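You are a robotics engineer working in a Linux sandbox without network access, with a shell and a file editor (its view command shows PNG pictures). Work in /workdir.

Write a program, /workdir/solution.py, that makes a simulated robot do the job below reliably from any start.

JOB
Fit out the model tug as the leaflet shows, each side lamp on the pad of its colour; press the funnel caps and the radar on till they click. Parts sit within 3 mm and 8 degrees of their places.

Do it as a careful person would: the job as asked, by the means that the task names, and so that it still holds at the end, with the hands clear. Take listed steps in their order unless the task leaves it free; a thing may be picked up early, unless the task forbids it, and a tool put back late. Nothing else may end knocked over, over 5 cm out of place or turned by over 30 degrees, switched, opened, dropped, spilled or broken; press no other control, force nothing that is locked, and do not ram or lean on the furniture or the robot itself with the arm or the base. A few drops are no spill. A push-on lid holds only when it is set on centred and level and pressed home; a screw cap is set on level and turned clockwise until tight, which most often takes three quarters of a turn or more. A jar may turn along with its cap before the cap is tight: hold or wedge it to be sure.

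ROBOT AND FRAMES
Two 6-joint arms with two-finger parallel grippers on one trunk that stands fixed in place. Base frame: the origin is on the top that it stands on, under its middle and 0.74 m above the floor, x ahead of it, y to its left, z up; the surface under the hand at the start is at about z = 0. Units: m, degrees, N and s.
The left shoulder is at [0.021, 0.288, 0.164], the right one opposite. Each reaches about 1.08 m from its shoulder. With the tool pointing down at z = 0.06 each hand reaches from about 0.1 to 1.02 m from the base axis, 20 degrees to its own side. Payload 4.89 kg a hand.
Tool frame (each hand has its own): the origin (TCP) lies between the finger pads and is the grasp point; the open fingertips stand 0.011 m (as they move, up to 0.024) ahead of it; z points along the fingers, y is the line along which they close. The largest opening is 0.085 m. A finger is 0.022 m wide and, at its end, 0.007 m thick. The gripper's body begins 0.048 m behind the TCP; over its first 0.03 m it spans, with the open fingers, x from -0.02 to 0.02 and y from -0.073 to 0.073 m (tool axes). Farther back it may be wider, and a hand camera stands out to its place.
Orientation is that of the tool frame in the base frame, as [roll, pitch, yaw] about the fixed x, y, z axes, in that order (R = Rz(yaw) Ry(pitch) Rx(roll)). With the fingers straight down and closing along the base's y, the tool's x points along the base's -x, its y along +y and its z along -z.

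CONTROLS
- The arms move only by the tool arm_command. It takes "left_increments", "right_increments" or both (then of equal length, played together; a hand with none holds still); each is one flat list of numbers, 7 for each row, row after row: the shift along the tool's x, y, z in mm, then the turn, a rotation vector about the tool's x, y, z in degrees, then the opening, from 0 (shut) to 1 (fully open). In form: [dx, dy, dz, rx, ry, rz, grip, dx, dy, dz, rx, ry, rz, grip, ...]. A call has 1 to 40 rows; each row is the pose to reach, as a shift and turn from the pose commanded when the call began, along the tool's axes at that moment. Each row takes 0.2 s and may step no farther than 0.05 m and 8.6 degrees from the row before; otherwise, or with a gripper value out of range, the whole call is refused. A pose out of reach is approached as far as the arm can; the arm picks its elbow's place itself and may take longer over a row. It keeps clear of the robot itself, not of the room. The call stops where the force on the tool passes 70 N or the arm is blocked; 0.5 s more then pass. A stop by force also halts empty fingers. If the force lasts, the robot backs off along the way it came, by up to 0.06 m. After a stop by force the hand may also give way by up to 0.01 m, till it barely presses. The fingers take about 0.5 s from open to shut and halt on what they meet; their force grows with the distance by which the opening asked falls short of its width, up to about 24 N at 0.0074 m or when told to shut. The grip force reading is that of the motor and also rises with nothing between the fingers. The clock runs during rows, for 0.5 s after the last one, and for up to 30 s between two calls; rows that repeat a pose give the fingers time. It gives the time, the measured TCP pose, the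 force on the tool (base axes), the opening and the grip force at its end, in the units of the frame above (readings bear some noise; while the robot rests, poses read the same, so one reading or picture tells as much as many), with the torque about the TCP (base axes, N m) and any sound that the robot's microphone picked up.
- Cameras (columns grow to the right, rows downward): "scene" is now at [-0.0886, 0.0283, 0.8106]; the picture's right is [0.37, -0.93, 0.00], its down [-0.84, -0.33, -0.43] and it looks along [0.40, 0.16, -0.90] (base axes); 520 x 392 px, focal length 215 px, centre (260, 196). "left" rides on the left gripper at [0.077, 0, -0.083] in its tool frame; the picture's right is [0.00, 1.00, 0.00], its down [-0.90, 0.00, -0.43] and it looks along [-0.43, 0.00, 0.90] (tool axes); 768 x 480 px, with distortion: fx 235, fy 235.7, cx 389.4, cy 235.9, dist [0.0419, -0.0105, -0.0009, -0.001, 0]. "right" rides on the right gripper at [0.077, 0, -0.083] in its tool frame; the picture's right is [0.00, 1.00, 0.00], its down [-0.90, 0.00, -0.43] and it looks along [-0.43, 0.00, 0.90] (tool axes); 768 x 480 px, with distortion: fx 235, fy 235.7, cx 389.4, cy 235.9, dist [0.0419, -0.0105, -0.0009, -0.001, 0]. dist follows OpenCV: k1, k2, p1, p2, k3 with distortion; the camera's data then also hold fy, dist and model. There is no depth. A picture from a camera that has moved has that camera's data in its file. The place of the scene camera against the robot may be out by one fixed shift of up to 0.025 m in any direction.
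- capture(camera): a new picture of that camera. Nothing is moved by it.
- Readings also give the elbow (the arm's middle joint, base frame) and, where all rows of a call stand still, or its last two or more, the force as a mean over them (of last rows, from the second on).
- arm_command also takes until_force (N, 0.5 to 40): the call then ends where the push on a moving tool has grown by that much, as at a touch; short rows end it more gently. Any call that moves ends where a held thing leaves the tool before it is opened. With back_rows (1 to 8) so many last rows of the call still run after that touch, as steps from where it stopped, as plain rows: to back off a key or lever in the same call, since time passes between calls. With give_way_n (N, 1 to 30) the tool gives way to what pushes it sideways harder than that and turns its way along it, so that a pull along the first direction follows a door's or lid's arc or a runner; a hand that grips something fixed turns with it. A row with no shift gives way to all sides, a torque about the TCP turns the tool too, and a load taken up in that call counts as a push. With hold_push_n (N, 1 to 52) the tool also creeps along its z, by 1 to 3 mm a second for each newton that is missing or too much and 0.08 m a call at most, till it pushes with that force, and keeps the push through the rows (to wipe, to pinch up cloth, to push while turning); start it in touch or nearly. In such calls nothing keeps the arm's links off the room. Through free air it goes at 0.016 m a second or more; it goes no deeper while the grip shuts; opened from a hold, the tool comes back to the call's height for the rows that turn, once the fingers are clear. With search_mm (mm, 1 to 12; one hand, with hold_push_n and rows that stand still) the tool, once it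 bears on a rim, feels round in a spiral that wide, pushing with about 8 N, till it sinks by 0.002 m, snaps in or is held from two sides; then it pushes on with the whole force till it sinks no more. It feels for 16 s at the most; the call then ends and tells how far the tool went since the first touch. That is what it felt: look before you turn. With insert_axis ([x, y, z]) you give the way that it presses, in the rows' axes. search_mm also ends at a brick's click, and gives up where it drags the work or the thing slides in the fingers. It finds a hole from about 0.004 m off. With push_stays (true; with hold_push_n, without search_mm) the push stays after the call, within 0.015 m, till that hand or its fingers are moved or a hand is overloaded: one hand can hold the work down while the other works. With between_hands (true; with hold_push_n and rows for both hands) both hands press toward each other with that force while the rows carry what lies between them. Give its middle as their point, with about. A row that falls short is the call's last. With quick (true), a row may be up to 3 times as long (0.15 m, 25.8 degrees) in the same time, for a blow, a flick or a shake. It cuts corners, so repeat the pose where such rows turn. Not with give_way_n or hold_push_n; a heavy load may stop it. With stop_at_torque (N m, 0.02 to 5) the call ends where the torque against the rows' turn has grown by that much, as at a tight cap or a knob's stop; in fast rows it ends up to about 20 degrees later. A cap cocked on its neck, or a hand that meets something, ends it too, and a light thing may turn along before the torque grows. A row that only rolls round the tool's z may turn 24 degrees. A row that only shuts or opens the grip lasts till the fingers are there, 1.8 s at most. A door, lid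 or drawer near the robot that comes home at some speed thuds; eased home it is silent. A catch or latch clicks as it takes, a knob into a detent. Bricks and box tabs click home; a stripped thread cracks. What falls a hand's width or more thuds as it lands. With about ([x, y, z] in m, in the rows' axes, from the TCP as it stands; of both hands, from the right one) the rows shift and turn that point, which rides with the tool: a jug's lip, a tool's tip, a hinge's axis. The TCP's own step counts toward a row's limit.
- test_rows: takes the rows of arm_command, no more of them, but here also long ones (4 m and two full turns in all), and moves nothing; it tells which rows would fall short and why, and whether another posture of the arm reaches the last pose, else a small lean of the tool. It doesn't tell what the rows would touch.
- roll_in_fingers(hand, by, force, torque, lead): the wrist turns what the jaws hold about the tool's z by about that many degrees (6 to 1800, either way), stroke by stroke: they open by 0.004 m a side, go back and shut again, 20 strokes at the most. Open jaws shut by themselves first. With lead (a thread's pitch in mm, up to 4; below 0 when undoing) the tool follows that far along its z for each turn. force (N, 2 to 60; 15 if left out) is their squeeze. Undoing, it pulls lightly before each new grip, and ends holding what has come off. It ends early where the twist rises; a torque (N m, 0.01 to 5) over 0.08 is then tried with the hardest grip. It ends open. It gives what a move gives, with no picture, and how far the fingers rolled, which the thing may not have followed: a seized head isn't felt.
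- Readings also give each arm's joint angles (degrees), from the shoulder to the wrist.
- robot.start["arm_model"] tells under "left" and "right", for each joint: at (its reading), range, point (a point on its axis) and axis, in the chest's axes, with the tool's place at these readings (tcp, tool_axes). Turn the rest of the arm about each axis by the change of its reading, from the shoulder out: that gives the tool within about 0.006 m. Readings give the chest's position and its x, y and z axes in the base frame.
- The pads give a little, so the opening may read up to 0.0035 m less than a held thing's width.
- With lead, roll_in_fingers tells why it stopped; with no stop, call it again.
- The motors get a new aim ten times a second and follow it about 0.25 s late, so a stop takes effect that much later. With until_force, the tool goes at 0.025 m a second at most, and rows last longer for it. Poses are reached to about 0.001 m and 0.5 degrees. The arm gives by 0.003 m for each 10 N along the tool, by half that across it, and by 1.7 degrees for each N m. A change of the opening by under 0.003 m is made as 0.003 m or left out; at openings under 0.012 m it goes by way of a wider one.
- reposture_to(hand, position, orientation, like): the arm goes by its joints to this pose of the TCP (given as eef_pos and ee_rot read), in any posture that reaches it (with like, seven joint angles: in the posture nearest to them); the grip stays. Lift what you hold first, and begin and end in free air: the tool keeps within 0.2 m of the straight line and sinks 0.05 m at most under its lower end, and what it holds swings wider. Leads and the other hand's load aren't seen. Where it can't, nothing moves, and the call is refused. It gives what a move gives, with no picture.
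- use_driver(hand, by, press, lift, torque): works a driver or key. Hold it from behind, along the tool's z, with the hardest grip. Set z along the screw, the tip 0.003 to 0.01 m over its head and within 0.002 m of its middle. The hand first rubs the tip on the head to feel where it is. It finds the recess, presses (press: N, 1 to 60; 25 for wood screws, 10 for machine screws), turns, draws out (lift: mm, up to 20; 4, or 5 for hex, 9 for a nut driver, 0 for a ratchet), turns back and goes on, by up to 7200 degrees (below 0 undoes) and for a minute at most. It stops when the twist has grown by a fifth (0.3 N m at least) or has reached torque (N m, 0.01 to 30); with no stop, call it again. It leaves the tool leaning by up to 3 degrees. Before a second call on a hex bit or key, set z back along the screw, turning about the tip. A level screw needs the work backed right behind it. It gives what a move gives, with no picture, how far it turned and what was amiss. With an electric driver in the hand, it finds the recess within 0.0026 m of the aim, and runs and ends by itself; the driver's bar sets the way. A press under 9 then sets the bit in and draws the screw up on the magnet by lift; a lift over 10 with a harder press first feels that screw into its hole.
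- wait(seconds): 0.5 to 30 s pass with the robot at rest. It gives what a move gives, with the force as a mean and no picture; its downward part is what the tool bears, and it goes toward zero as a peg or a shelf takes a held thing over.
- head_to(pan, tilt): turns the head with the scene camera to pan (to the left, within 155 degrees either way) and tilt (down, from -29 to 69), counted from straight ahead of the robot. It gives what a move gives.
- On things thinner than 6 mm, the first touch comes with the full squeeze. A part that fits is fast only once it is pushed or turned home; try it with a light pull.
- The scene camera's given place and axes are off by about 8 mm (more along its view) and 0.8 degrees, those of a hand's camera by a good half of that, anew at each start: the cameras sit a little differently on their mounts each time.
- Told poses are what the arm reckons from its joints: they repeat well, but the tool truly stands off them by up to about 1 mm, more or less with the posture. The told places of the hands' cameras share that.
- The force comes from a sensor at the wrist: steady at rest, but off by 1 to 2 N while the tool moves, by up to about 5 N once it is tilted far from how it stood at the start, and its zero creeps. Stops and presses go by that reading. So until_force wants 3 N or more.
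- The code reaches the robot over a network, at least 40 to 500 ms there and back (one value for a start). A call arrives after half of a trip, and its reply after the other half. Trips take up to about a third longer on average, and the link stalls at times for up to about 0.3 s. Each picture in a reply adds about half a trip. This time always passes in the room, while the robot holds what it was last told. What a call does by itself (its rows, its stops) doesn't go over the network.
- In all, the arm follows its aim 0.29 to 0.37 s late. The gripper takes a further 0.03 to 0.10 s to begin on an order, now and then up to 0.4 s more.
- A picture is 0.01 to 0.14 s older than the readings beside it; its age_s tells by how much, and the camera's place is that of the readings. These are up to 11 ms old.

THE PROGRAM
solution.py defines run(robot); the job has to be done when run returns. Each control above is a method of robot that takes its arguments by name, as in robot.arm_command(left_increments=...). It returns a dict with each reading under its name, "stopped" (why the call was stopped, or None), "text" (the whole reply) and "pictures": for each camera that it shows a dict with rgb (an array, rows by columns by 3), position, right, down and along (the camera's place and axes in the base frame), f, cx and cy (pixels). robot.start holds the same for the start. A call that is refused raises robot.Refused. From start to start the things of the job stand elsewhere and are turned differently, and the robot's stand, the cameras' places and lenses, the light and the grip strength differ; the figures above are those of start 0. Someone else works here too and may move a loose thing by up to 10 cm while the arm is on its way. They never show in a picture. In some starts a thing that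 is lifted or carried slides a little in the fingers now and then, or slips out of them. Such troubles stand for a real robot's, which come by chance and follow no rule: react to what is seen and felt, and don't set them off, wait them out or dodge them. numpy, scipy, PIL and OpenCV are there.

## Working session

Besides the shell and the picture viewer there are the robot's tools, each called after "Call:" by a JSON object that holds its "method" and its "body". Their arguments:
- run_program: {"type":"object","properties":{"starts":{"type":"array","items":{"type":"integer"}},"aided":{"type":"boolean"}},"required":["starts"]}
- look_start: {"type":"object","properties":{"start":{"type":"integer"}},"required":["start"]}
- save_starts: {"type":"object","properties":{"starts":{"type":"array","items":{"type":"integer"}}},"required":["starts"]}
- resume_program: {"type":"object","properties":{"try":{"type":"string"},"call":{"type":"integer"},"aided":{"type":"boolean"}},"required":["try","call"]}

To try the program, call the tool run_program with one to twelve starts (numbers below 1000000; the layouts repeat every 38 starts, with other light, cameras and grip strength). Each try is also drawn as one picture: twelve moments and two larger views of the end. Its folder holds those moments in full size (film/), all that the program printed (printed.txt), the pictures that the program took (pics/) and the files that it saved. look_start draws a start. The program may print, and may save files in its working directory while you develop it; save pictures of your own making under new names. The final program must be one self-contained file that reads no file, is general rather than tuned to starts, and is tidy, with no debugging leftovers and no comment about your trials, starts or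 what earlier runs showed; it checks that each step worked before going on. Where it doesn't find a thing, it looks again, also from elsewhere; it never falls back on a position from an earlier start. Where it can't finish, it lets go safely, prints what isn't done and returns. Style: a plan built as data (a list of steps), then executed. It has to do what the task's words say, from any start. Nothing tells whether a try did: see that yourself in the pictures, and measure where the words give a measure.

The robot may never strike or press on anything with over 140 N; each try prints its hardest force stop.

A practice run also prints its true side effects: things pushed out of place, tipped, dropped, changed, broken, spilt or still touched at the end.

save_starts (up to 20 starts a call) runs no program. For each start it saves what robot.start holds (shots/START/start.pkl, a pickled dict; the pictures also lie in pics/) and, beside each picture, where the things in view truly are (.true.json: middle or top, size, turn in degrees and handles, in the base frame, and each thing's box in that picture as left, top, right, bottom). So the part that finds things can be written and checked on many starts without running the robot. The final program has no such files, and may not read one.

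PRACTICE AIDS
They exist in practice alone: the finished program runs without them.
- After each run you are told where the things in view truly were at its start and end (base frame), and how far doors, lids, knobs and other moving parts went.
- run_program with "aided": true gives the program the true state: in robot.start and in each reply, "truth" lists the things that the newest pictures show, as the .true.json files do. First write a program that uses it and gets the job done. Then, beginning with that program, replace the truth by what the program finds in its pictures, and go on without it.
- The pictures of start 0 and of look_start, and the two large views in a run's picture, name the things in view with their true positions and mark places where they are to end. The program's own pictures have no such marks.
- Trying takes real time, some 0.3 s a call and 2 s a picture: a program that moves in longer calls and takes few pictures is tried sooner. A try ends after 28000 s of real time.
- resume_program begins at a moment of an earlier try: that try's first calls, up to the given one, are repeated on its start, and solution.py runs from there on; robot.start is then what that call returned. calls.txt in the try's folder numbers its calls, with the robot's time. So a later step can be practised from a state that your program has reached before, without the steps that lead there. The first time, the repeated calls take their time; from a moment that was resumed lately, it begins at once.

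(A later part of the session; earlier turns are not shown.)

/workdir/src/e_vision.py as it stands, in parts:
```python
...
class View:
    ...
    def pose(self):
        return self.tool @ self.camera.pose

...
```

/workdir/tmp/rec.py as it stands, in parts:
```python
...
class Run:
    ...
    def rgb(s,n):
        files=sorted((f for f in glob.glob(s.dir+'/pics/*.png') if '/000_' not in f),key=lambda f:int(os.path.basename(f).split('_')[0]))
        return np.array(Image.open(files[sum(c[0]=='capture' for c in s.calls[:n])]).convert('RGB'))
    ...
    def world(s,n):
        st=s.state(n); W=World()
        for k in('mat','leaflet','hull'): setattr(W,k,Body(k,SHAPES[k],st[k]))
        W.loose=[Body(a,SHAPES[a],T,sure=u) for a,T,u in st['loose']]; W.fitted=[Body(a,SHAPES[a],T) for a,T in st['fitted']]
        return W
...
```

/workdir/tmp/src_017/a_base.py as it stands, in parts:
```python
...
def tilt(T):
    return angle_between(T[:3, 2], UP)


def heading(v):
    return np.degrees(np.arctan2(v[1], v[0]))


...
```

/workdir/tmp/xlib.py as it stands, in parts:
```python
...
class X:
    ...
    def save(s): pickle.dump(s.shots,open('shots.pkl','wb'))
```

```bash
cd /workdir && cat src/c_paints.py src/c_shapes.py src/d_hand.py src/d_parts.py
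```

```text
# ---------------------------------------------------------------- colours

# How each paint looks from shade to full light: red, green, blue and the spread of its hue in per cent.
PAINTS = {
    "mat": [(24, 46, 42, 4), (50, 84, 72, 3.5), (80, 123, 99, 3.5), (105, 158, 127, 3.5)],
    "table": [(26, 22, 16, 5), (53, 44, 32, 6), (100, 76, 53, 4), (140, 102, 68, 3.5), (175, 138, 103, 3.5)],
    "deck": [(70, 60, 40, 6), (106, 85, 58, 5), (171, 130, 80, 4), (205, 168, 114, 4)],
    "peg": [(70, 50, 25, 12), (130, 98, 56, 6), (185, 155, 105, 5)],
    "rope": [(88, 79, 59, 5), (166, 142, 100, 4)],
    "black": [(10, 14, 12, 7), (37, 39, 40, 5), (42, 37, 34, 4), (75, 73, 72, 4)],
    "slate": [(31, 37, 39, 6), (60, 66, 70, 5), (110, 113, 116, 4)],
    "white": [(65, 76, 70, 5), (115, 117, 107, 5), (206, 199, 185, 4)],
    "cream": [(62, 64, 48, 5), (101, 101, 76, 5), (220, 206, 172, 4)],
    "red": [(49, 19, 11, 16), (138, 40, 32, 10), (185, 77, 68, 10)],
    "orange": [(58, 30, 13, 9), (105, 44, 15, 8), (202, 98, 46, 12), (220, 140, 90, 7)],
    "yellow": [(55, 48, 14, 11), (100, 74, 18, 13), (208, 168, 71, 11)],
    "brass": [(55, 50, 15, 13), (108, 83, 22, 10), (200, 165, 65, 13)],
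    "green": [(7, 34, 16, 12), (14, 70, 30, 16)],
    "blue": [(18, 32, 62, 10), (45, 70, 116, 9), (80, 105, 160, 8)],
}
PAINT_INDEX = {name: i for i, name in enumerate(PAINTS)}
LEVELS, DARKEST, BRIGHTEST = 64, np.log(20), np.log(275)
UNSEEN = LEVELS ** 3


def colour_codes(rgb):
    level = ((np.log(np.clip(rgb, 0, 255) + 20) - DARKEST) / (BRIGHTEST - DARKEST) * (LEVELS - 1) + 0.5).astype(np.int32)
    return (level[..., 0] * LEVELS + level[..., 1]) * LEVELS + level[..., 2]


@lru_cache(maxsize=None)
def likeness_table():
    """For each paint and colour code, from 0 to 1: how much likelier that paint is than the surroundings."""
    r, g, b = np.meshgrid(*[np.linspace(DARKEST, BRIGHTEST, LEVELS, dtype=np.float32)] * 3, indexing="ij")
    density = np.zeros((len(PAINTS), LEVELS ** 3), np.float32)
    for row, swatches in zip(density, PAINTS.values()):
        for *rgb, spread in swatches:
            dr, dg, db = (channel.ravel() - np.log(value + 20) for channel, value in zip((r, g, b), rgb))
            hue = ((dr - dg) ** 2 + (db - dg) ** 2) / (spread / 100) ** 2
            row += (1 + hue / 12) ** -7 * np.exp(-((dr + dg + db) / 3) ** 2 / 0.15) / (spread / 100) ** 2 / len(swatches)
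    ground = density[PAINT_INDEX["mat"]] + density[PAINT_INDEX["table"]]
    likeness = density / (density + 0.5 * ground + 0.02 * density.sum(axis=0) + 0.3)
    return np.c_[likeness, np.full(len(PAINTS), 0.5, np.float32)]


@lru_cache(maxsize=None)
def shape_likeness(shape):
    return likeness_table()[shape.probes[2]].max(axis=0)


# ---------------------------------------------------------------- shapes, made of convex pieces (given in mm)

class Solid:
    """A convex piece of one paint. A plain piece hides and hinders, but its edges are not looked for."""

    def __init__(self, paint, corners, plain=False):
        self.paint, self.corners, self.plain = PAINT_INDEX[paint], np.array(corners, float) * MM, plain
        self.hull = ConvexHull(self.corners)
        self.planes = np.unique(self.hull.equations.round(7), axis=0)
        self.centre = (self.corners.min(0) + self.corners.max(0)) / 2
        self.radius = np.linalg.norm(self.corners - self.centre, axis=1).max()

    def depth(self, points):
        """How far the points lie inside."""
        return -(points @ self.planes[:, :3].T + self.planes[:, 3]).max(axis=1)

    def hides(self, points, eye):
        """Whether the sight lines from the points to the eye pass through this piece."""
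        start = points @ self.planes[:, :3].T + self.planes[:, 3] + 0.05 * MM
        change = self.planes[:, :3] @ eye + self.planes[:, 3] - start
        crossing = -start / np.where(change == 0, 1e-12, change)
        return np.where(change < 0, crossing, 0).max(axis=1, initial=0) < np.where(change >= 0, crossing, 1).min(axis=1, initial=1)

    def edge_samples(self, spacing):
        """Rows of point, direction, the normals of the two faces, length and paint."""
        rows = []
        for i, (face, neighbours) in enumerate(zip(self.hull.simplices, self.hull.neighbors)):
            for k, j in enumerate(neighbours):
                a, b = self.hull.equations[[i, j], :3]
                if j > i and a @ b < 0.9999:
                    p, q = self.corners[np.delete(face, k)]
                    length = np.linalg.norm(q - p)
                    n = max(1, round(length / spacing))
                    rows += [[*p + (q - p) * (s + 0.5) / n, *(q - p) / length, *a, *b, length / n, self.paint] for s in range(n)]
        return np.array(rows)

    def skin_samples(self, spacing):
        """Rows of point, normal and paint, spread evenly over the surface."""
        a, b, c = self.corners[self.hull.simplices].transpose(1, 0, 2)
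        areas = np.cumsum(np.linalg.norm(np.cross(b - a, c - a), axis=1) / 2)
        k = np.arange(max(1, round(areas[-1] / spacing ** 2))) + 0.5
        face = np.searchsorted(areas, k * areas[-1] / len(k))
        r, s = np.sqrt(k * 0.7548777 % 1)[:, None], (k * 0.5698403 % 1)[:, None]
        points = (1 - r) * a[face] + r * ((1 - s) * b[face] + s * c[face])
        return np.c_[points, self.hull.equations[face, :3], np.full(len(k), self.paint)]


class Shape:
    def __init__(self, solids, spacing=1.5):
        self.solids, self.spacing = solids, spacing * MM
        self.corners = np.vstack([solid.corners for solid in solids])
        self.centre = (self.corners.min(0) + self.corners.max(0)) / 2
        self.radius = np.linalg.norm(self.corners - self.centre, axis=1).max()

    def exposed(self, rows, lift=0):
        return rows[np.max([solid.depth(rows[:, :3] + lift) for solid in self.solids], axis=0) < 0.02 * MM]

    @cached_property
    def edges(self):
        return self.exposed(np.vstack([solid.edge_samples(self.spacing) for solid in self.solids if not solid.plain]))

    @cached_property
    def skin(self):
        rows = np.vstack([solid.skin_samples(self.spacing) for solid in self.solids])
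        return self.exposed(rows, 0.1 * MM * rows[:, 3:6])

    @cached_property
    def pegs(self):
        """The same shape with only its pegs' edges."""
        shape = Shape(self.solids)
        shape.edges = self.edges[self.edges[:, 13] == PAINT_INDEX["peg"]]
        return shape

    @cached_property
    def cloud(self):
        """Points all over the surface, some millimetres apart."""
        points = np.r_[self.edges[:, :3], self.skin[:, :3]]
        return np.float32(points[np.unique(points // (2.2 * self.spacing), axis=0, return_index=True)[1]])

    @cached_property
    def rests(self):
        """The directions that point up in the poses in which the shape can lie, upright first."""
        hull, middle = ConvexHull(self.corners), self.skin[:, :3].mean(axis=0)
        normals, heights = hull.equations[:, :3], -hull.equations[:, :3] @ middle - hull.equations[:, 3]
        stable = [n for n, h in zip(normals, heights)
                  if all(np.all(normals @ (h * n + 1.2 * MM * side) <= heights + 1e-6) for side in unit(np.cross(n, np.r_[np.eye(3), -np.eye(3)])))
                  or abs(n[2]) < 0.3 and np.all(normals @ (h * n) <= heights + 1e-6)]
        return np.vstack([UP, np.unique(-np.array(stable).round(3), axis=0)])

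    @cached_property
    def probes(self):
        """Some points of the skin, edge samples of a shell just outside it, and the main paints."""
        drawn = [solid for solid in self.solids if not solid.plain]
        main = [solid for solid in drawn if solid.paint != PAINT_INDEX["peg"]]
        skin = self.skin[np.max([solid.depth(self.skin[:, :3]) for solid in drawn], axis=0) > -0.01 * MM]
        shell = Solid("mat", np.vstack([solid.corners for solid in main]) / MM).edge_samples(self.radius / 4)
        shell[:, :3] += unit(shell[:, 6:9] + shell[:, 9:12]) * (1.5 * MM + 0.03 * self.radius)
        order = np.random.default_rng(0).permutation
        shares = np.bincount(skin[:, 6].astype(int)) / len(skin)
        return np.float32(order(skin)[:240]), np.float32(order(shell)[:240]), sorted({s.paint for s in main if shares[s.paint] > 0.1})

    def hides(self, points, eye):
        hidden, sight = np.zeros(len(points), bool), unit(eye - points)
        for solid in self.solids:
            offset = solid.centre - points
            ahead = np.maximum(np.einsum("ij,ij->i", offset, sight), 0)
            near = np.flatnonzero(~hidden & (np.einsum("ij,ij->i", offset, offset) - ahead ** 2 < solid.radius ** 2))
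            if len(near):
                hidden[near] = solid.hides(points[near], eye)
        return hidden


def prism(outline, low, high):
    return [(x, y, z) for x, y in outline for z in (low, high)]


def box(xs, ys, zs):
    return list(itertools.product(xs, ys, zs))


def both_sides(half):
    return half + [(x, -y) for x, y in half]


def lathe(profile, at=(0, 0, 0), axis="z", facets=24):
    """A round piece from its (radius, height) pairs."""
    angles = np.arange(facets) * 2 * np.pi / facets
    points = np.array([(r * np.cos(a), r * np.sin(a), h) for r, h in profile for a in angles])
    return np.roll(points, "zxy".index(axis), axis=1) + at


def cylinder(diameter, low, high, **where):
    return lathe([(diameter / 2, low), (diameter / 2, high)], **where)


# ---------------------------------------------------------------- the hand, in its tool frame

PAD_WIDTH, PAD_LENGTH, WIDEST = 0.022, 0.0375, 0.085


def fingertip_z(opening):
    """How far the fingertips stand ahead of the TCP."""
    return np.sqrt(0.0575 ** 2 - (opening / 2 - 0.0057) ** 2) - 0.033


def link(half_width, *joints):
    """A bar of the finger linkage round its (y, z, radius) joints."""
    return [(x, y + r * np.cos(a), z + r * np.sin(a))
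            for x in (-half_width, half_width) for y, z, r in joints for a in np.arange(0.5, 8) * np.pi / 4]


@lru_cache(maxsize=None)
def hand_shape(opening):
    y, tip = opening / 2 / MM, fingertip_z(opening) / MM
    inner, outer = (y + 7.5, tip - 44.5), (y + 25.5, tip - 51)
    crank = np.arctan2(inner[1] + 77.5, inner[0] - 13.2) - 0.99
    knuckle = (30.6 + 31.7 * np.cos(crank), -83.5 + 31.7 * np.sin(crank))
    pad = [(s * x, tip - z) for s in (-1, 1) for x, z in ((11, 37.5), (11, 4), (9.8, 1.2), (7, 0))]
    finger = [("black", [(x, y + t, z) for x, z in pad for t in (0, 7.5)]),
              ("black", box((-7.5, 7.5), (y + 7, y + 13), (tip - 5, tip - 40)) + link(7.5, (*inner, 6), (*outer, 6.5))),
              ("black", link(19.5, (*inner, 6.5), (13.2, -77.5, 6.5))),
              ("black", link(13.5, (*outer, 6), (*knuckle, 6.5))),
              ("black", link(13.5, (*knuckle, 6.5), (30.6, -83.5, 8)))]
    solids = [Solid(paint, np.array(corners) * (1, side, 1)) for side in (-1, 1) for paint, corners in finger]
    body = [*box((-15, 15), (-20, 20), (-48, -50)), *box((-22, 22), (-30, 30), (-70, -90)), *cylinder(76, -150, -100, facets=12)]
    return Shape(solids + [Solid("black", body)], 3)


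# ---------------------------------------------------------------- the kit: origins at the foot, x toward the bow, z up

PEG_HEIGHT, MAT_HEIGHT, DECK_HEIGHT = 0.009, 0.008, 0.066


def pegs(z, height, places=((0, 0),)):
    return [Solid("peg", lathe([(3, 0), (3, height - 1.6), (1.8, height)], at=(x, y, z), facets=16)) for x, y in places]


def hull_shape():
    deck = np.array(both_sides([(-167.5, 21.5), (-160.7, 34.5), (-143.3, 44.7), (-115, 48), (-50, 51.5), (40, 51.5),
                                (82.5, 47.5), (115, 40.2), (143.8, 26.2), (160.6, 12.5), (167.5, 3)]))
    places = both_sides([(-148, 22), (-112, 16), (-66, 10), (108, 27)]) + [(-18, 0), (62, 0), (140, 0)]
    return Shape([Solid("deck", prism(deck, 65.7, 66)), *pegs(66, 9, places),
                  Solid("slate", prism(deck * (1.024, 1.058), 58, 65.7) + prism(deck * (0.85, 0.6), 12, 13), plain=True),
                  Solid("black", box((-135, 135), (-45, 45), (0, 12)), plain=True)], 2.5)


def wheelhouse_shape():
    panes = [((-18.6, 23), (-6.4, 23)), ((-2.6, 23), (9.6, 23)), ((15.8, 21.2), (23.2, 13.8)), ((25, 9.8), (25, -9.8))]
    panes += [((a, -b), (c, -d)) for (a, b), (c, d) in panes[:3]]
    return Shape([Solid("cream", prism(both_sides([(-24, 23), (14, 23), (25, 12)]), 0, 29.8)), *pegs(29.8, 8, [(-12, 0), (12, 0)]),
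                  *(Solid("black", prism([*pane, *np.array(pane) * 1.008], 15, 25.5)) for pane in panes)])


def boat_shape():
    hull = np.array(both_sides([(12, 15.5), (8.3, 26.3), (0, 33), (-8.3, 26.3), (-12, 15.5)]))
    return Shape([Solid("orange", prism(hull, 0, 15.7)), Solid("white", prism(hull - 1.7 * unit(hull * (1, 0.2)), 15.7, 17.8))])


def lamp_shape(colour):
    return Shape([Solid(colour, cylinder(12.8, 0, 16)), Solid("brass", lathe([(6.4, 16), (6.4, 17), (3, 20)]))], 1.2)


def pads_shape(opening):
    """The finger pads as their own camera sees them."""
    y, tip = opening / 2 / MM, fingertip_z(opening) / MM + 0.1
    face = [(side * x, tip - z) for side in (-1, 1) for x, z in ((10.8, 37.2), (10.8, 4.1), (9.6, 1.2), (6.7, 0))]
    layers = [Solid(paint, [(x, side * (y + t), z) for x, z in face for t in span])
              for side in (-1, 1) for paint, span in (("black", (0, 1.6)), ("slate", (1.6, 6.8)))]
    return Shape(layers + [Solid("black", box((-11, 9), (side * (y + 0.5), side * (y + 8)), (tip - 42, tip - 20)), plain=True)
                           for side in (-1, 1)], 0.7)


SHAPES = {
    "mat": Shape([Solid("mat", box((-140, 140), (-390, 390), (0, 8)))], 6),
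    "leaflet": Shape([Solid("white", [(x, y, z) for x, z in ((0, 4), (152, 268), (152.3, 267.8)) for y in (-210, 210)]),
                      Solid("slate", [(x, y, z) for x, z in ((-1, 0), (154, 266), (193, 0)) for y in (-208, 208)], plain=True)], 6),
    "hull": hull_shape(),
    "deckhouse": Shape([Solid("white", prism(both_sides([(-59, 23), (-53, 29), (53, 29), (59, 23)]), 0, 27.8)),
                        *pegs(27.8, 9, [(-38, 15), (-38, -15), (16, 0), (42, 0)])], 2),
    "roof": Shape([Solid("orange", prism(both_sides([(-30, 29), (14, 29), (32, 13)]), 0, 11.8)),
                   Solid("red", cylinder(14.6, 11.8, 12, at=(0, 21, 0))), Solid("green", cylinder(14.6, 11.8, 12, at=(0, -21, 0))),
                   *pegs(11.8, 9, [(-19, 0), (21, 0), (0, 21), (0, -21)])]),
    "wheelhouse": wheelhouse_shape(),
    "work boat": boat_shape(),
    "winch": Shape([Solid("slate", prism(both_sides([(-14, 19), (-12, 21), (12, 21), (14, 19)]), 0, 12.2)),
                    *(Solid("slate", box((-9.5, 9.5), (side * 15.2, side * 18.6), (12.2, 31.3))) for side in (-1, 1)),
                    Solid("rope", cylinder(15, -15.2, 15.2, at=(0, 0, 22.6), axis="y"))]),
    "funnel": Shape([Solid("yellow", cylinder(22, 0, 39.7)), Solid("red", cylinder(22.2, 25.8, 32.5)), *pegs(39.7, 8)]),
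    "capstan": Shape([Solid("red", cylinder(17.6, 0, 17)), Solid("red", lathe([(7.8, 17), (11.1, 22.7), (6, 24.3), (0, 25)]))]),
    "mast": Shape([Solid("white", cylinder(17.3, 0, 15.3)), Solid("white", lathe([(5.8, 15.3), (4.7, 52)])),
                   Solid("white", cylinder(18.2, 52, 55)), *pegs(55, 7.5)]),
    "radar": Shape([Solid("slate", cylinder(16, 0, 13)), Solid("blue", box((-3.8, 3.8), (-18.8, 18.8), (13, 20)))], 1.2),
    "funnel cap": Shape([Solid("black", cylinder(22.8, 0, 11.8)), Solid("black", cylinder(10, 11.8, 15.9))], 1.2),
    "searchlight": Shape([Solid("brass", cylinder(13.8, 0, 13.3)),
                          Solid("brass", lathe([(4.9, -6.4), (6.9, -3.2), (6.9, 6.4)], at=(0, 0, 19.6), axis="x")),
                          Solid("white", cylinder(12.2, 6.4, 6.9, at=(0, 0, 19.6), axis="x"))], 1.2),
    "bollard": Shape([Solid("black", cylinder(12.6, 0, 16)), Solid("black", lathe([(6.3, 16), (8, 18.5), (5.1, 19.5), (0, 20)]))], 1.2),
    "red lamp": lamp_shape("red"),
    "green lamp": lamp_shape("green"),
}
```

```bash
cd /workdir && cat src/e_vision.py src/f_search.py
```

```text
# ---------------------------------------------------------------- pictures

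@dataclass(eq=False)
class Body:
    """A shape at a pose: in the base frame, or in the tool frame while it rides with a hand.

    Its mark tells how well it matched the pictures in which it was found. One that isn't sure needs a close look."""
    name: str
    shape: Shape
    pose: np.ndarray
    rides: bool = False
    mark: float = 0
    sure: bool = False
    clicked: bool = False
    views: list = field(default_factory=list)

    @property
    def centre(self):
        return apply(self.pose, self.shape.centre)


class Camera:
    """A hand's camera, with its pose in the tool frame; its pictures are straightened to those of a pinhole."""

    def __init__(self, picture, tool):
        self.middle, self.size = np.array([picture["cx"], picture["cy"]], np.float32), np.array(picture["rgb"].shape[1::-1])
        self.focus = np.float32(1.045 * picture["f"])
        told, wanted = (np.array([[fx, 0, picture["cx"]], [0, fy, picture["cy"]], [0, 0, 1]])
                        for fx, fy in ((picture["f"], picture["fy"]), (self.focus, self.focus)))
        self.maps = cv2.initUndistortRectifyMap(told, np.array(picture["dist"]), None, wanted, tuple(self.size), cv2.CV_32FC1)
        self.pose = rigid(inverse(tool) @ pose(picture["position"], np.c_[picture["right"], picture["down"], picture["along"]]))

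    def straighten(self, rgb):
        """The picture without distortion, a little smoothed, in sixteenths of a colour level."""
        straight = cv2.remap(rgb.astype(np.float32), *self.maps, cv2.INTER_CUBIC, borderMode=cv2.BORDER_REPLICATE)
        return np.int16(16 * cv2.GaussianBlur(straight, (0, 0), 0.6))

    def project(self, points):
        return points[..., :2] * (self.focus / np.maximum(points[..., 2:], 0.001)) + self.middle

    def frames(self, pixels, margin=4):
        return np.all((pixels > margin) & (pixels < self.size - 1 - margin), axis=-1)


class View:
    """A picture of a hand's camera, with the pose of that hand and the bodies that rode with it."""

    def __init__(self, image, camera, tool, riders):
        self.image, self.camera, self.tool, self.riders = image, camera, tool, riders

    @property
    def pose(self):
        return self.tool @ self.camera.pose

    def seen(self, body):
        """The body's pose in the camera's frame."""
        return inverse(self.camera.pose if body.rides else self.pose) @ body.pose

    def hidden(self, points, bodies):
        """Which of these points of the camera's frame lie behind one of the bodies."""
        hidden, sight = np.zeros(len(points), bool), unit(points)
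        for body in [*self.riders, *bodies]:
            T = self.seen(body)
            centre = apply(T, body.shape.centre)
            near = np.flatnonzero(~hidden & (centre @ centre - (sight @ centre) ** 2 < body.shape.radius ** 2))
            if len(near):
                back = inverse(T)
                hidden[near] = body.shape.hides(apply(back, points[near]), back[:3, 3])
        return hidden

    def window(self, centre, radius, bodies):
        """The colour codes round a place, blanked where something stands before it."""
        point = apply(inverse(self.pose), centre)
        half = 1.2 * radius * self.camera.focus * np.linalg.norm(point) / max(point[2], 0.03) ** 2
        low, high = (np.clip(self.camera.project(point) + side * half, 2, self.camera.size - 2).astype(int) for side in (-1, 1))
        codes = np.full(self.image.shape[:2], UNSEEN, np.int32)
        if np.all(high > low):
            u, v = np.meshgrid(*(np.linspace(a, b, 48) for a, b in zip(low, high)))
            rays = unit(np.c_[(np.c_[u.ravel(), v.ravel()] - self.camera.middle) / self.camera.focus, np.ones(u.size)])
            hidden = self.hidden(rays * max(np.linalg.norm(point) - 0.5 * radius, 0.15 * (radius > 0.1)), bodies).reshape(u.shape)
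            hidden = cv2.resize(cv2.dilate(hidden.astype(np.uint8), None), tuple(high - low), interpolation=cv2.INTER_NEAREST)
            area = np.s_[low[1]:high[1], low[0]:high[0]]
            codes[area] = np.where(hidden, UNSEEN, colour_codes(self.image[area] / np.float32(16)))
        return codes

    def outline(self, body, bodies):
        """The body's edge samples in sight: points, pixels, outward directions, lengths in pixels, paints, and which are creases."""
        T, edges = self.seen(body), body.shape.edges
        sight = inverse(T)[:3, 3] - edges[:, :3]
        a, b = edges[:, 6:9], edges[:, 9:12]
        sees_a, sees_b = np.einsum("ij,ij->i", sight, a) > 0, np.einsum("ij,ij->i", sight, b) > 0
        crease = sees_a & sees_b & (np.einsum("ij,ij->i", a, b) < 0.8)
        rows = np.flatnonzero((sees_a != sees_b) | crease)
        points = apply(T, edges[rows, :3])
        framed = self.camera.frames(self.camera.project(points)) & (points[:, 2] > 0.02)
        rows = rows[framed][~self.hidden(points[framed], [body, *(other for other in bodies if other is not body)])]
        edges = edges[rows]
        pixels, ahead, outside = (self.camera.project(apply(T, edges[:, :3] + 0.1 * MM * step))
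                                  for step in (0, edges[:, 3:6], edges[:, 6:9] + edges[:, 9:12]))
        along = (ahead - pixels) / (0.1 * MM)
        across = unit(along[:, ::-1] * [1, -1])
        across *= np.where(np.einsum("ij,ij->i", across, outside - pixels) < 0, -1, 1)[:, None]
        return edges[:, :3], pixels, across, np.linalg.norm(along, axis=1) * edges[:, 12], edges[:, 13].astype(int), crease[rows]

    def find_edges(self, body, bodies, reach):
        """For the body's edge samples, the likeliest step in colour within reach pixels: points, pixels, directions, weights, most weight."""
        points, pixels, across, lengths, paints, crease = self.outline(body, bodies)
        if len(points) == 0:
            return points, pixels, across, lengths, 0
        steps = np.arange(-np.ceil(2 * reach) - 4, np.ceil(2 * reach) + 5) / 2
        where = (pixels[:, None] + steps[:, None] * across[:, None]).astype(np.float32)
        colours = np.maximum(cv2.remap(self.image, where, None, cv2.INTER_CUBIC, borderMode=cv2.BORDER_REPLICATE), 0) / np.float32(16)
        contrast = np.linalg.norm(colours[:, 2:] - colours[:, :-2], axis=2)
        before, peak, after = contrast[:, 2:-4], contrast[:, 3:-3], contrast[:, 4:-2]
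        likeness = likeness_table()[paints[:, None], colour_codes(colours)]
        inside, outside = likeness[:, 1:-7], likeness[:, 7:-1]
        fitting = np.where(crease[:, None], 0.6 * np.minimum(inside, outside) + 0.1, (inside + 0.05) / (inside + 0.7 * outside + 0.25))
        strength = fitting * peak ** 2 / (peak ** 2 + 20 + 0.3 * colours[:, 4:-4].mean(axis=2)) * (peak >= before) * (peak >= after)
        merit = strength * peak ** 0.3 * np.exp(-1.5 * (steps[4:-4] / reach) ** 2)
        best = np.arange(len(points)), merit.argmax(axis=1)
        summit = (before - after)[best] / np.minimum((before - 2 * peak + after)[best], -1e-6)
        offset = steps[4:-4][best[1]] + 0.25 * np.clip(summit, -1, 1)
        return points, pixels + offset[:, None] * across, across, strength[best] * np.minimum(lengths, 3), np.minimum(lengths, 3).sum()


# ---------------------------------------------------------------- fitting shapes to edges

class Unknown:
    """A rigid move of some bodies, or of a camera on its mount, about a frame; slack is its spread in mm and degrees."""

    def __init__(self, movers, frame, slack):
        self.movers = movers
        self.frame = self.start = rigid(frame)
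        self.slack = np.r_[np.array(slack[:3]) * MM, np.radians(slack[3:])]

    @property
    def moved(self):
        change = inverse(self.start) @ self.frame
        return np.r_[change[:3, 3], rotvec(change[:3, :3])]

    def move_to(self, frame):
        change, self.frame = frame @ inverse(self.frame), frame
        for mover in self.movers:
            mover.pose = rigid(change @ mover.pose)

    def influence(self, view, body, points, gradients):
        """How the six parts of the move change residuals with these gradients at these points of the camera's frame."""
        if view.camera in self.movers:
            frame, sign = inverse(view.camera.pose) @ self.frame, -1
        elif body in self.movers:
            frame, sign = inverse(view.camera.pose if body.rides else view.pose) @ self.frame, 1
        else:
            return np.zeros((len(points), 6))
        gradients = sign * gradients @ frame[:3, :3]
        return np.c_[gradients, np.cross(apply(inverse(frame), points), gradients)]


def fit(unknowns, sightings, bodies, reaches=(4, 2.5, 1.5), weigh=None):
    """Makes the unknown moves that lay the edges of each (view, body) on its picture's. Returns the share of edges found."""
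    slack = np.concatenate([unknown.slack for unknown in unknowns])
    for reach in reaches:
        matches = [(view, body, *view.find_edges(body, bodies, reach)) for view, body in sightings]
        for tolerance in reach * np.array([0.6, 0.4, 0.3]):
            H = np.diag(1 / slack ** 2)
            g = np.concatenate([unknown.moved for unknown in unknowns]) / slack ** 2
            found = 0
            for view, body, local, pixels, across, weights, _ in matches:
                points = apply(view.seen(body), local)
                errors = np.einsum("ij,ij->i", view.camera.project(points) - pixels, across)
                gradients = across * view.camera.focus / points[:, 2:]
                gradients = np.c_[gradients, -np.einsum("ij,ij->i", gradients, points[:, :2]) / points[:, 2]]
                J = np.hstack([unknown.influence(view, body, points, gradients) for unknown in unknowns])
                weights = weights / (1 + (errors / tolerance) ** 2) ** 2
                found += weights.sum()
                if weigh:
                    weights = weights * weigh(body, local)
                H, g = H + J.T @ (J * weights[:, None]), g + J.T @ (errors * weights)
            for unknown, step in zip(unknowns, np.linalg.solve(H, -g).reshape(-1, 6)):
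                unknown.move_to(unknown.frame @ pose(step[:3], from_rotvec(step[3:])))
    return found / (sum(match[-1] for match in matches) + 10)


def fit_from(offsets, unknown, sightings, bodies, reaches):
    """Fits from each of these offsets of the unknown's frame and keeps the best. Returns its share of edges found."""
    first, options = unknown.frame, []
    for offset in offsets:
        unknown.start = first @ offset
        unknown.move_to(unknown.start)
        options.append((fit([unknown], sightings, bodies, reaches), unknown.frame))
    share, unknown.start = max(options, key=lambda option: option[0])
    unknown.move_to(unknown.start)
    return share


def grid(xs=(0,), ys=(0,), zs=(0,)):
    return [pose(np.array(shift) * MM) for shift in itertools.product(xs, ys, zs)]


def aim_at_pads(views, opening):
    """Moves a camera on its mount till it sees its own pads where they are. Returns that sighting."""
    camera, pads = views[0].camera, Body("pads", pads_shape(opening), np.eye(4), rides=True)
    mean = View(np.int16(sum(view.image / np.float32(len(views)) for view in views)), camera, np.eye(4), [])
    grey = ndimage.gaussian_filter(mean.image.mean(axis=2), 1)
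    patches = ndimage.label(grey < 0.6 * np.median(grey[-40:, 100:200]) + 0.4 * np.median(grey[:len(grey) // 2]))[0]
    rows, columns = np.nonzero(np.isin(patches, patches[-1][patches[-1] > 0]))
    aside = (columns - camera.middle[0]) / camera.focus
    tips = np.array([(columns[half & (rows == rows[half].min() + 1)].mean(), rows[half].min())
                     for half in (np.abs(aside - 0.5 * side) < 0.5 for side in (-1, 1))])
    between_tips = np.r_[tips.mean(axis=0) - camera.middle, camera.focus] * (opening + 0.002) / np.ptp(tips[:, 0])
    camera.pose = shifted(camera.pose, (0.009, 0, fingertip_z(opening)) - apply(camera.pose, between_tips))
    unknown = Unknown([camera], pose(camera.pose[:3, 3]), (3, 3, 3, 0.1, 0.1, 0.1))
    fit_from(grid((-2, 0, 2), (0,), (-4, -2, 0, 2, 4)), unknown, [(mean, pads)], [], (6, 3, 2))
    return mean, pads


# ---------------------------------------------------------------- searching for a shape by its colours

RANDOM = np.random.default_rng(0)


def agreement(shape, rotations, positions, windows):
    """For each pose, up to 1: how far the pictures show the shape's paints inside its outline and not just outside."""
    skin, shell, _ = shape.probes
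    points = np.c_[np.r_[skin[:, :3], shell[:, :3]], np.ones(len(skin) + len(shell), np.float32)].T
    total = 0
    for view, codes in windows:
        back = inverse(view.pose)
        R, t = np.float32(back[:3, :3] @ rotations), np.float32(apply(back, positions))
        local = (np.concatenate([R, t[:, :, None]], axis=2).reshape(-1, 4) @ points).reshape(len(R), 3, -1)
        scale = view.camera.focus / np.maximum(local[:, 2], 0.001)
        u, v = (np.clip(local[:, k] * scale + (view.camera.middle[k] + 0.5), 0, view.camera.size[k] - 1).astype(np.int32) for k in (0, 1))
        seen = codes[v, u]
        eye = -np.einsum("hji,hj->hi", R, t)
        facing, one, other = (eye @ normals.T - np.einsum("ij,ij->i", rows[:, :3], normals)
                              for rows, normals in ((skin, skin[:, 3:6]), (shell, shell[:, 6:9]), (shell, shell[:, 9:12])))
        inner, outer = np.maximum(facing, 0), (one * other < 0) * shell[:, 12]
        inside, outside = np.hsplit(shape_likeness(shape)[seen], [len(skin)])
        inside = np.maximum(0.4 * inside, likeness_table()[skin[:, 6].astype(int), seen[:, :len(skin)]])
        total = total + (inner * (inside - 0.5)).sum(axis=1) / (inner.sum(axis=1) + 1e-9)
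        total = total - (outer * (outside - 0.5)).sum(axis=1) / (outer.sum(axis=1) + 1e-9)
    return total / len(windows)


def upright_turns(ups, yaws):
    """Rotations that bring each of these directions of a shape to the top and then turn it about the vertical."""
    axes = np.cross(ups, UP) + [1e-9, 0, 0]
    tilts = Rotation.from_rotvec(unit(axes) * np.arccos(np.clip(unit(ups)[:, 2:], -1, 1)))
    return (Rotation.from_euler("z", np.reshape(yaws, (-1, 1)), degrees=True) * tilts).as_matrix()


def search(shape, spot, spread, windows, floor, ups, hinges=np.zeros((1, 3)), yaws=(-180, 180), count=1200):
    """Climbs from many resting poses round a spot, some tipped about one of the hinges, to those that agree best with the pictures."""
    feet = np.r_[shape.corners[ConvexHull(shape.corners).vertices][::1 + len(shape.corners) // 100], shape.skin[::1 + len(shape.skin) // 120, :3]]
    free = [hinges.any(), hinges.any(), 1]

    def rated(rotations, centres):
        positions = np.c_[centres, np.zeros(len(centres))] - rotations @ shape.centre
        points = feet @ rotations.transpose(0, 2, 1) + positions[:, None]
        positions[:, 2] += (floor(points) - points[..., 2]).max(axis=1)
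        return agreement(shape, rotations, positions, windows), rotations, centres, positions

    picks = np.where(RANDOM.random(count) < 0.4, 0, RANDOM.integers(len(ups), size=count))
    tips = Rotation.from_rotvec(np.maximum(RANDOM.uniform(-0.5, 0.65, (count, 1)), 0) * RANDOM.choice(hinges, count)).as_matrix()
    best = rated(tips @ upright_turns(ups[picks], RANDOM.uniform(*yaws, count)), spot[:2] + RANDOM.normal(0, spread, (count, 2)))
    for keep, step in ((48, 1), (32, 0.8), (24, 0.6), (16, 0.45), (12, 0.3), (10, 0.2), (8, 0.15), (8, 0.1)):
        ranks, standing = np.argsort(-best[0]), best[1][:, 2, 2] > 0.7
        order = np.union1d(ranks[standing[ranks]][:keep // 2], ranks[~standing[ranks]][:keep // 2 + 2])
        rotations, centres = (np.repeat(column[order], 12, axis=0) for column in best[1:3])
        size = step * RANDOM.random((len(centres), 1)) * (np.arange(len(centres)) % 12 > 0)[:, None]
        turns = RANDOM.normal(0, 0.5, (len(centres), 3)) * size * np.where(RANDOM.random(size.shape) < 0.5, free, UP)
        tried = rated(Rotation.from_rotvec(turns).as_matrix() @ rotations, centres + RANDOM.normal(0, 0.3 * shape.radius, centres.shape) * size)
        winners = tried[0].reshape(-1, 12).argmax(axis=1) + 12 * np.arange(len(order))
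        best = [column[winners] for column in tried]
    return [(best[0][k], pose(best[3][k], best[1][k])) for k in np.argsort(-best[0])]


class Votes:
    """The colours that several pictures show just above each cell of the table."""
    CELL = 0.003

    def __init__(self, views, floor, bodies, low=(0.0, -0.58), high=(0.62, 0.62)):
        x, y = np.meshgrid(*(np.arange(a, b, self.CELL) for a, b in zip(low, high)), indexing="ij")
        self.cells = np.stack([x, y, x], axis=-1)
        self.cells[..., 2] = floor(self.cells) + 0.011
        self.ballots, self.turnout = [], np.zeros(x.size, np.float32)
        for view in views:
            points = apply(inverse(view.pose), self.cells.reshape(-1, 3))
            pixels, ranges = view.camera.project(points), np.linalg.norm(points, axis=1)
            rows = np.flatnonzero(view.camera.frames(pixels) & (points[:, 2] > 0.05) & (ranges < 0.45))
            rows = rows[~view.hidden(points[rows], bodies)]
            u, v = np.rint(pixels[rows]).astype(int).T
            weights = np.float32((0.3 / np.maximum(ranges[rows], 0.2)) ** 3)
            self.ballots.append((rows, colour_codes(view.image[v, u] / 16), weights))
            self.turnout[rows] += weights

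    def spots(self, shape):
        """The places where the shape's paints gather in a patch of about its size, likeliest first."""
        tally = np.zeros_like(self.turnout)
        for rows, codes, weights in self.ballots:
            tally[rows] += weights * shape_likeness(shape)[codes]
        tally = (tally / (self.turnout + 0.1)).reshape(self.cells.shape[:2]) ** 2
        size = 0.3 * np.ptp(shape.corners[:, :2], axis=0).min() / self.CELL
        peaks = ndimage.gaussian_filter(tally, size) - 0.8 * ndimage.gaussian_filter(tally, 3 * size)
        tops = (peaks == ndimage.maximum_filter(peaks, int(2 * size) + 5)) & (peaks > 0.04)
        return list(self.cells[tops][np.argsort(-peaks[tops])])
```

```bash
cd /workdir && export OMP_NUM_THREADS=1 && cat tmp/limits2.py tmp/lg.sh tmp/rec.py tmp/plan1.py && ls runs | tr '\n' ' '
```

```text
exec(open('tmp/rec.py').read())
def segd(P,a,b):
    t=np.clip((P-a)@(b-a)/((b-a)@(b-a)),0,1); return np.linalg.norm(P-a-t[:,None]*(b-a),axis=1)
def comps(T,side,w,qo):
    q=joints_for(T,side)
    H=hand_shape(round(w,3)); L=np.r_[H.cloud,box((.036,.108),(-.018,.018),(-.134,-.078))]; P=apply(T,L)
    out=[]
    for nm,J in (('own',arm_frames(q)[0]*(1,side,1)),('oth',arm_frames(qo)[0]*(1,-side,1))):
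        d=segd(P,J[0]*(1,1,0),J[0]); k=d.argmin(); e=segd(P,J[0],J[1]); j=e.argmin()
        if min(d[k],e[j])<.2: out.append((round(d[k]*1000),round(P[k,2]*1000),tuple((L[k]*1000).round().astype(int).tolist()),'sh',round(e[j]*1000),round(P[j,2]*1000),tuple((L[j]*1000).round().astype(int).tolist())))
    return out
res=[]
for d in sorted(glob.glob('runs/01[78]_*')):
    calls=pickle.load(open(d+'/record.pkl','rb'))[0]
    for n,c in enumerate(calls):
        r=c[2]
        if c[0]=='arm_command' and isinstance(r,dict):
            h=[k for k in c[1] if 'incr' in k][0].split('_')[0]; o='left' if h=='right' else 'right'
            T=pose(r[h+'_eef_pos'],Rotation.from_euler('xyz',r[h+'_ee_rot'],degrees=True).as_matrix())
            if min(np.hypot(T[0,3]-.06,abs(T[1,3])-.42),1)>.2 or joints_for(T,SIDES[h]) is None: continue
            qo=np.delete(r[o+'_joint angles'],2); cc=comps(T,SIDES[h],r[h+'_grip_width'],qo)
            hit='out of reach' in r['text']
            if cc and (hit or min(cc[0][0],cc[0][4])<112): res.append((hit,cc[0][0],d[5:],n,h[0],round(r[h+'_grip_width']*1000),cc))
for r in sorted(res): print(*r)
#!/bin/bash
# lg.sh RUN from to : log lines without the routine ones
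awk -v a=${2:-0} -v b=${3:-99999} '$1>=a && $1<=b' /workdir/runs/$1/log.txt | grep -v -E "${4:- (held|hull|settled|width|at grasp|lined up|confirm|STEP) }" | cut -c1-${W:-190}
exec(open('/workdir/tmp/lib.py').read())
from PIL import Image
class Run:
    def __init__(s,name):
        s.dir=glob.glob(f'/workdir/runs/{name}*')[0]; s.calls,s.kept,s.states=pickle.load(open(s.dir+'/record.pkl','rb'))
        s.cams={}
        for h in SIDES:
            p=dict(s.calls[0][2]['pictures'][h]); p['rgb']=np.zeros((480,768,3)); s.cams[h]=Camera(p,np.eye(4))
    def rgb(s,n):
        files=sorted((f for f in glob.glob(s.dir+'/pics/*.png') if '/000_' not in f),key=lambda f:int(os.path.basename(f).split('_')[0]))
        return np.array(Image.open(files[sum(c[0]=='capture' for c in s.calls[:n])]).convert('RGB'))
    def reading(s,n,h):
        while h+'_eef_pos' not in s.calls[n][2]: n-=1
        return s.calls[n][2]
    def state(s,n): return s.states[max([k for k in s.states if s.states[k]['n']<=n] or [min(s.states)])]
    def view(s,n):
        import copy
        h=s.calls[n][1]['camera']; cam=copy.copy(s.cams[h]); cam.pose=s.state(n)['cams'][h]; r=s.reading(n,h)
        T=pose(r[h+'_eef_pos'],Rotation.from_euler('xyz',r[h+'_ee_rot'],degrees=True).as_matrix())
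        v=View(cam.straighten(s.rgb(n)),cam,T,[Body('hand',hand_shape(round(r[h+'_grip_width'],3)),np.eye(4),True)]); v.n=n; v.side=h; v.width=r[h+'_grip_width']
        for k in s.kept:
            if k[0]==n and k[1]=='held': v.riders+=[Body(a,SHAPES[a],T,r) for a,T,r in k[4]]
        return v
    def bodies(s,n,tag=None): return [Body(a,SHAPES[a],T,r) for k in s.kept if k[0]==n and tag in(None,k[1]) for a,T,r in k[4]]
    def world(s,n):
        st=s.state(n); W=World()
        for k in('mat','leaflet','hull'): setattr(W,k,Body(k,SHAPES[k],st[k]))
        W.loose=[Body(a,SHAPES[a],T,sure=u) for a,T,u in st['loose']]; W.fitted=[Body(a,SHAPES[a],T) for a,T in st['fitted']]
        return W
    def show(s,ns,box=(234,130,534,370),scale=2.5,cols=2,reach=None,tag=None):
        ims=[]
        for n in ns:
            v=s.view(n); v.riders=v.riders[:1]; im=draw(v,s.bodies(n,tag),box=box,scale=scale,reach=reach); cv2.putText(im,str(n),(5,20),0,.7,(255,255,0),2); ims.append(im)
        sheet(ims,cols,'/workdir/tmp/o.png')
exec(open('tmp/lib.py').read())
def world(n):
    W=World()
    for name,T in pickle.load(open(f'tmp/w/all{n}.pkl','rb')):
        b=Body(name,SHAPES[name],T)
        if name in KIT: W.loose.append(b)
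        else: setattr(W,name,b)
    return W
def desc(m):
    T=m.part.pose@m.tool; G=m.goal@m.tool
    return f"{m.part.name}{'' if m.final else '*'}[{m.hand[0]} w{m.width*1000:.0f} t{tilt(m.part.pose):.0f} l{180-tilt(T):.0f}>{180-tilt(G):.0f}"
if __name__=='__main__':
  for n in map(int,sys.argv[1:]):
    W=world(n); act=None; out=[]; cur={h:forward(PARK_JOINTS,s) for h,s in SIDES.items()}; t00=time.time()
    for st in PLAN:
        for k in range(4):
            t0=time.time()
            m=Planner(W,act,[]).next_move([b for b in W.loose if b.name==st.part],W.hull.pose@pose(np.array(st.seat)*MM))
            if not m: out.append(f'NONE:{st.part}'); b=[b for b in W.loose if b.name==st.part][0]; b.pose=W.hull.pose@pose(np.array(st.seat)*MM); W.loose.remove(b); W.fitted.append(b); break
            t1=time.time(); h=m.hand; sd=SIDES[h]; bad=''
            if act and act!=h:
                if Space(W,SIDES[act]).route(cur[act],forward(PARK_JOINTS,SIDES[act]),WIDEST,None) is None: bad+=' NOPARK'
                cur[act]=forward(PARK_JOINTS,SIDES[act])
            act=h; A=shifted(m.part.pose@m.tool,m.way); B=shifted(m.goal@m.tool,UP*standoff(m.part,m.goal))
            if Space(W,sd).route(cur[h],A,m.opening,None) is None: bad+=' NOROUTE1'
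            if Space(W,sd,m.part).route(A,B,m.width,Body('h',m.part.shape,inverse(m.tool),True)) is None: bad+=' NOROUTE2'
            cur[h]=B
            if bad or not m.final or t1-t0>4: out.append(desc(m)+f'{bad} {t1-t0:.1f}s]')
            m.part.pose=m.goal
            if m.final: W.loose.remove(m.part); W.fitted.append(m.part); break
    print(n,f'{time.time()-t00:.0f}s',' '.join(out),flush=True)
002_start1 004_start0 005_start5 006_start33 007_start14 008_start42 008_start44 008_start51 008_start75 009_start39 009_start45 009_start48 009_start53 009_start55 009_start60 009_start61 009_start64 009_start66 009_start68 009_start69 009_start70 010_start0 011_start53 011_start69 012_start53 013_start0 013_start42 013_start44 013_start53 014_start53 015_start44 016_start0 017_start42 017_start44 017_start53 018_start0 018_start11 018_start12 018_start13 018_start2 018_start20 018_start25 018_start3 018_start33 018_start5 018_start8 018_start9 
```

```bash
cd /workdir && export OMP_NUM_THREADS=1 && grep -E "move |TROUBLE" runs/018_start11/log.txt | cut -c1-170 | head -50
```

```text
45 76s move bollard final right at [ 455. -204.   10.] w16 tilt0 lean0>0 sure=True
62 136s move bollard final right at [ 327. -192.   18.] w16 tilt0 lean0>0 sure=True
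79 165s move bollard final right at [ 345. -116.   18.] w16 tilt0 lean0>0 sure=True
96 192s move bollard final right at [346. 132.  18.] w16 tilt0 lean0>0 sure=True
113 218s move capstan aside right at [ 361. -348.   10.] w22 tilt84 lean37>47 sure=False
119 231s move capstan aside right at [ 361. -348.   10.] w22 tilt83 lean48>35 sure=True
133 260s move capstan final right at [ 385. -284.   21.] w22 tilt0 lean0>0 sure=True
150 286s move work boat aside right at [159. 358.  17.] w24 tilt0 lean40>40 sure=False
157 302s move work boat aside right at [158. 359.  17.] w24 tilt0 lean40>40 sure=True
161 315s TROUBLE the arm fell short
162 316s move work boat aside left at [159. 359.  17.] w24 tilt0 lean40>40 sure=False
169 331s move work boat aside right at [159. 359.  18.] w66 tilt5 lean20>25 sure=True
174 340s TROUBLE the arm fell short
175 342s move work boat aside left at [158. 359.  17.] w24 tilt0 lean40>40 sure=False
183 360s move work boat aside left at [158. 359.  17.] w24 tilt1 lean40>40 sure=True
189 378s TROUBLE the arm fell short
190 379s move work boat aside right at [159. 358.  17.] w66 tilt0 lean38>38 sure=False
200 410s move work boat aside right at [159. 359.  17.] w60 tilt1 lean20>20 sure=True
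206 428s TROUBLE the fingers did not close on the work boat as they should
208 432s move work boat aside right at [158. 359.  17.] w66 tilt0 lean38>38 sure=False
216 455s move work boat None
224 478s move work boat aside right at [146. 372.  18.] w26 tilt6 lean24>30 sure=True
229 489s TROUBLE the arm fell short
230 490s move work boat aside right at [145. 372.  17.] w25 tilt1 lean38>38 sure=False
248 526s move work boat aside right at [145. 372.  17.] w25 tilt1 lean38>37 sure=True
254 541s TROUBLE the arm fell short
254 541s move work boat aside left at [145. 372.  17.] w25 tilt1 lean38>37 sure=True
263 564s TROUBLE the arm fell short
264 565s move work boat aside right at [145. 372.  18.] w26 tilt1 lean24>24 sure=False
274 594s move work boat aside right at [145. 371.  18.] w26 tilt1 lean24>24 sure=True
278 610s TROUBLE the arm fell short
279 611s move work boat aside left at [145. 371.  18.] w24 tilt1 lean38>38 sure=False
286 630s move work boat None
294 652s move work boat aside right at [145. 372.  18.] w25 tilt4 lean38>38 sure=True
300 667s TROUBLE the arm fell short
300 667s move work boat aside right at [145. 372.  18.] w24 tilt4 lean40>41 sure=True
305 677s TROUBLE the arm fell short
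306 678s move work boat aside right at [145. 372.  17.] w26 tilt1 lean24>25 sure=False
313 697s move work boat None
320 716s move work boat None
327 735s move work boat aside right at [145. 372.  17.] w25 tilt1 lean38>37 sure=True
333 752s TROUBLE the arm fell short
343 767s move work boat aside left at [145. 372.  17.] w25 tilt1 lean38>37 sure=True
350 787s TROUBLE the arm fell short
351 788s move work boat aside right at [145. 372.  17.] w26 tilt0 lean24>24 sure=False
360 816s move work boat aside right at [145. 371.  18.] w29 tilt0 lean20>20 sure=True
363 825s TROUBLE the arm fell short
364 826s move work boat aside right at [145. 371.  18.] w27 tilt1 lean24>25 sure=False
372 848s move work boat aside left at [145. 372.  18.] w24 tilt1 lean38>38 sure=True
378 868s TROUBLE the arm fell short
```

```bash
cd /workdir && export OMP_NUM_THREADS=1 && python3 tmp/limits2.py | sed -e "s/[(),']//g" -e 's/\[//g; s/\]//g' | cut -c1-110 | awk '$1=="True" || NR<14' | head -50; ls runs/018_start11 runs/018_start11/film | tr '\n' ' '
```

```text
False 82 018_start13 222 r 24 82 187 108 -18 -78 sh 82 187 108 -18 -78
False 85 018_start11 179 r 85 85 198 108 18 -78 sh 85 198 108 18 -78
False 85 018_start11 199 r 85 85 197 108 18 -78 sh 85 197 108 18 -78
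False 85 018_start11 212 r 85 85 197 108 18 -78 sh 85 197 108 18 -78
False 87 018_start0 248 l 85 87 103 7 -64 -14 sh 95 121 14 -74 -39
False 87 018_start11 151 r 85 87 198 108 18 -78 sh 87 198 108 18 -78
False 87 018_start11 163 r 85 87 198 108 -18 -78 sh 87 198 108 -18 -78
False 88 018_start0 244 l 76 88 117 14 -67 -32 sh 97 121 14 -69 -38
False 88 018_start0 247 l 85 88 94 7 -60 -3 sh 96 122 14 -74 -41
False 89 018_start0 243 l 76 89 141 14 -67 -32 sh 90 145 14 -69 -38
False 89 018_start11 309 r 85 89 201 -6 50 11 sh 89 201 -6 50 11
False 89 018_start11 323 r 85 89 201 -6 50 11 sh 89 201 -6 50 11
False 90 018_start11 282 r 85 90 202 -6 50 11 sh 90 202 -6 50 11
True 82 018_start13 223 r 24 82 188 108 -18 -78 sh 82 188 108 -18 -78
True 88 018_start0 246 l 85 88 99 7 -62 -9 sh 95 121 14 -74 -39
True 91 018_start11 174 r 85 91 82 -11 -48 7 sh 108 124 -20 -56 -35
True 91 018_start11 250 r 43 91 93 11 -29 17 sh 102 227 108 -18 -78
True 91 018_start11 296 r 44 91 92 11 -30 17 sh 102 227 108 -18 -78
True 91 018_start11 297 r 44 91 93 11 -30 17 sh 103 227 108 -18 -78
True 91 018_start11 329 r 43 91 93 11 -29 17 sh 102 227 108 -18 -78
True 91 018_start11 330 r 43 91 93 11 -29 17 sh 102 227 108 -18 -78
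True 91 018_start11 331 r 43 91 93 11 -29 17 sh 102 227 108 -18 -78
True 93 018_start11 305 r 44 93 91 6 -35 17 sh 109 136 14 -54 -31
True 94 018_start11 393 r 45 94 85 11 -30 16 sh 95 201 108 -18 -78
True 94 018_start11 413 r 45 94 86 11 -30 16 sh 95 203 108 -18 -78
True 95 018_start11 263 l 43 95 185 108 -18 -78 sh 93 185 108 -18 -78
True 95 018_start11 278 r 44 95 202 108 -18 -78 sh 95 202 108 -18 -78
True 95 018_start11 363 r 48 95 82 -11 30 18 sh 103 140 -14 59 -43
True 95 018_start11 424 r 45 95 81 -10 28 21 sh 104 136 -14 55 -31
True 96 018_start0 232 r 76 96 82 14 -69 -38 sh 110 177 108 -18 -78
True 96 018_start11 229 r 44 96 80 -10 28 21 sh 110 135 -14 54 -31
True 97 018_start11 350 l 44 97 184 108 -18 -78 sh 95 184 108 -18 -78
True 103 018_start11 161 r 42 103 58 7 -35 16 sh 109 195 108 -18 -78
True 103 018_start11 189 l 42 103 54 7 -35 16 sh 107 190 108 -18 -78
True 104 018_start11 378 l 43 104 198 108 -18 -78 sh 104 198 108 -18 -78
True 105 018_start13 209 r 24 105 58 -7 27 15 sh 124 118 -14 57 -52
runs/018_start11: calls.txt film film.png log.txt pics printed.txt record.pkl solution.py  runs/018_start11/film: 00_0s.png 01_31s.png 02_72s.png 03_132s.png 04_184s.png 05_231s.png 06_329s.png 07_419s.png 08_582s.png 09_729s.png 10_955s.png 11_1021s.png 
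```

```bash
cd /workdir && export OMP_NUM_THREADS=1 && cat > tmp/t.py <<'E'
exec(open('tmp/rec.py').read())
R=Run('018_start11')
W=R.world(150)
for b in W.bodies: print(b.name,(b.centre*1000).round(),round(heading(b.pose[:3,0])),round(tilt(b.pose)),end='; ')
ns=[n for n in range(150,158) if R.calls[n][0]=='capture']
ims=[cv2.resize(R.rgb(n),None,fx=.9,fy=.9) for n in ns[:2]]
Image.fromarray(np.hstack(ims)).save('tmp/o.png')
E
python3 tmp/t.py
```

```text
leaflet [562.  48. 134.] 1 0; hull [215.  56.  46.] -90 0; bollard [237. 204.  85.] 77 0; bollard [193. 204.  85.] -89 0; bollard [242. -52.  84.] -151 0; bollard [188. -52.  84.] 0 0; capstan [215. -84.  87.] 110 0; mast [ 301. -100.   39.] -163 0; funnel cap [ 228. -247.   16.] 117 0; funnel cap [ 291. -330.   15.] 160 1; funnel [ 178. -309.   32.] 156 0; funnel [ 73. -72.  24.] 126 0; searchlight [ 170. -205.   21.] 17 0; wheelhouse [302. 408.  27.] 89 0; radar [309.  -7.  16.] -8 89; green lamp [ 437. -105.   10.] -50 0; red lamp [362.  56.  18.] 97 0; work boat [159. 358.  17.] -178 0; roof [230. 285.  18.] -121 0; winch [409. 163.  24.] -43 1; deckhouse [400. 437.  26.] 92 0; 
```

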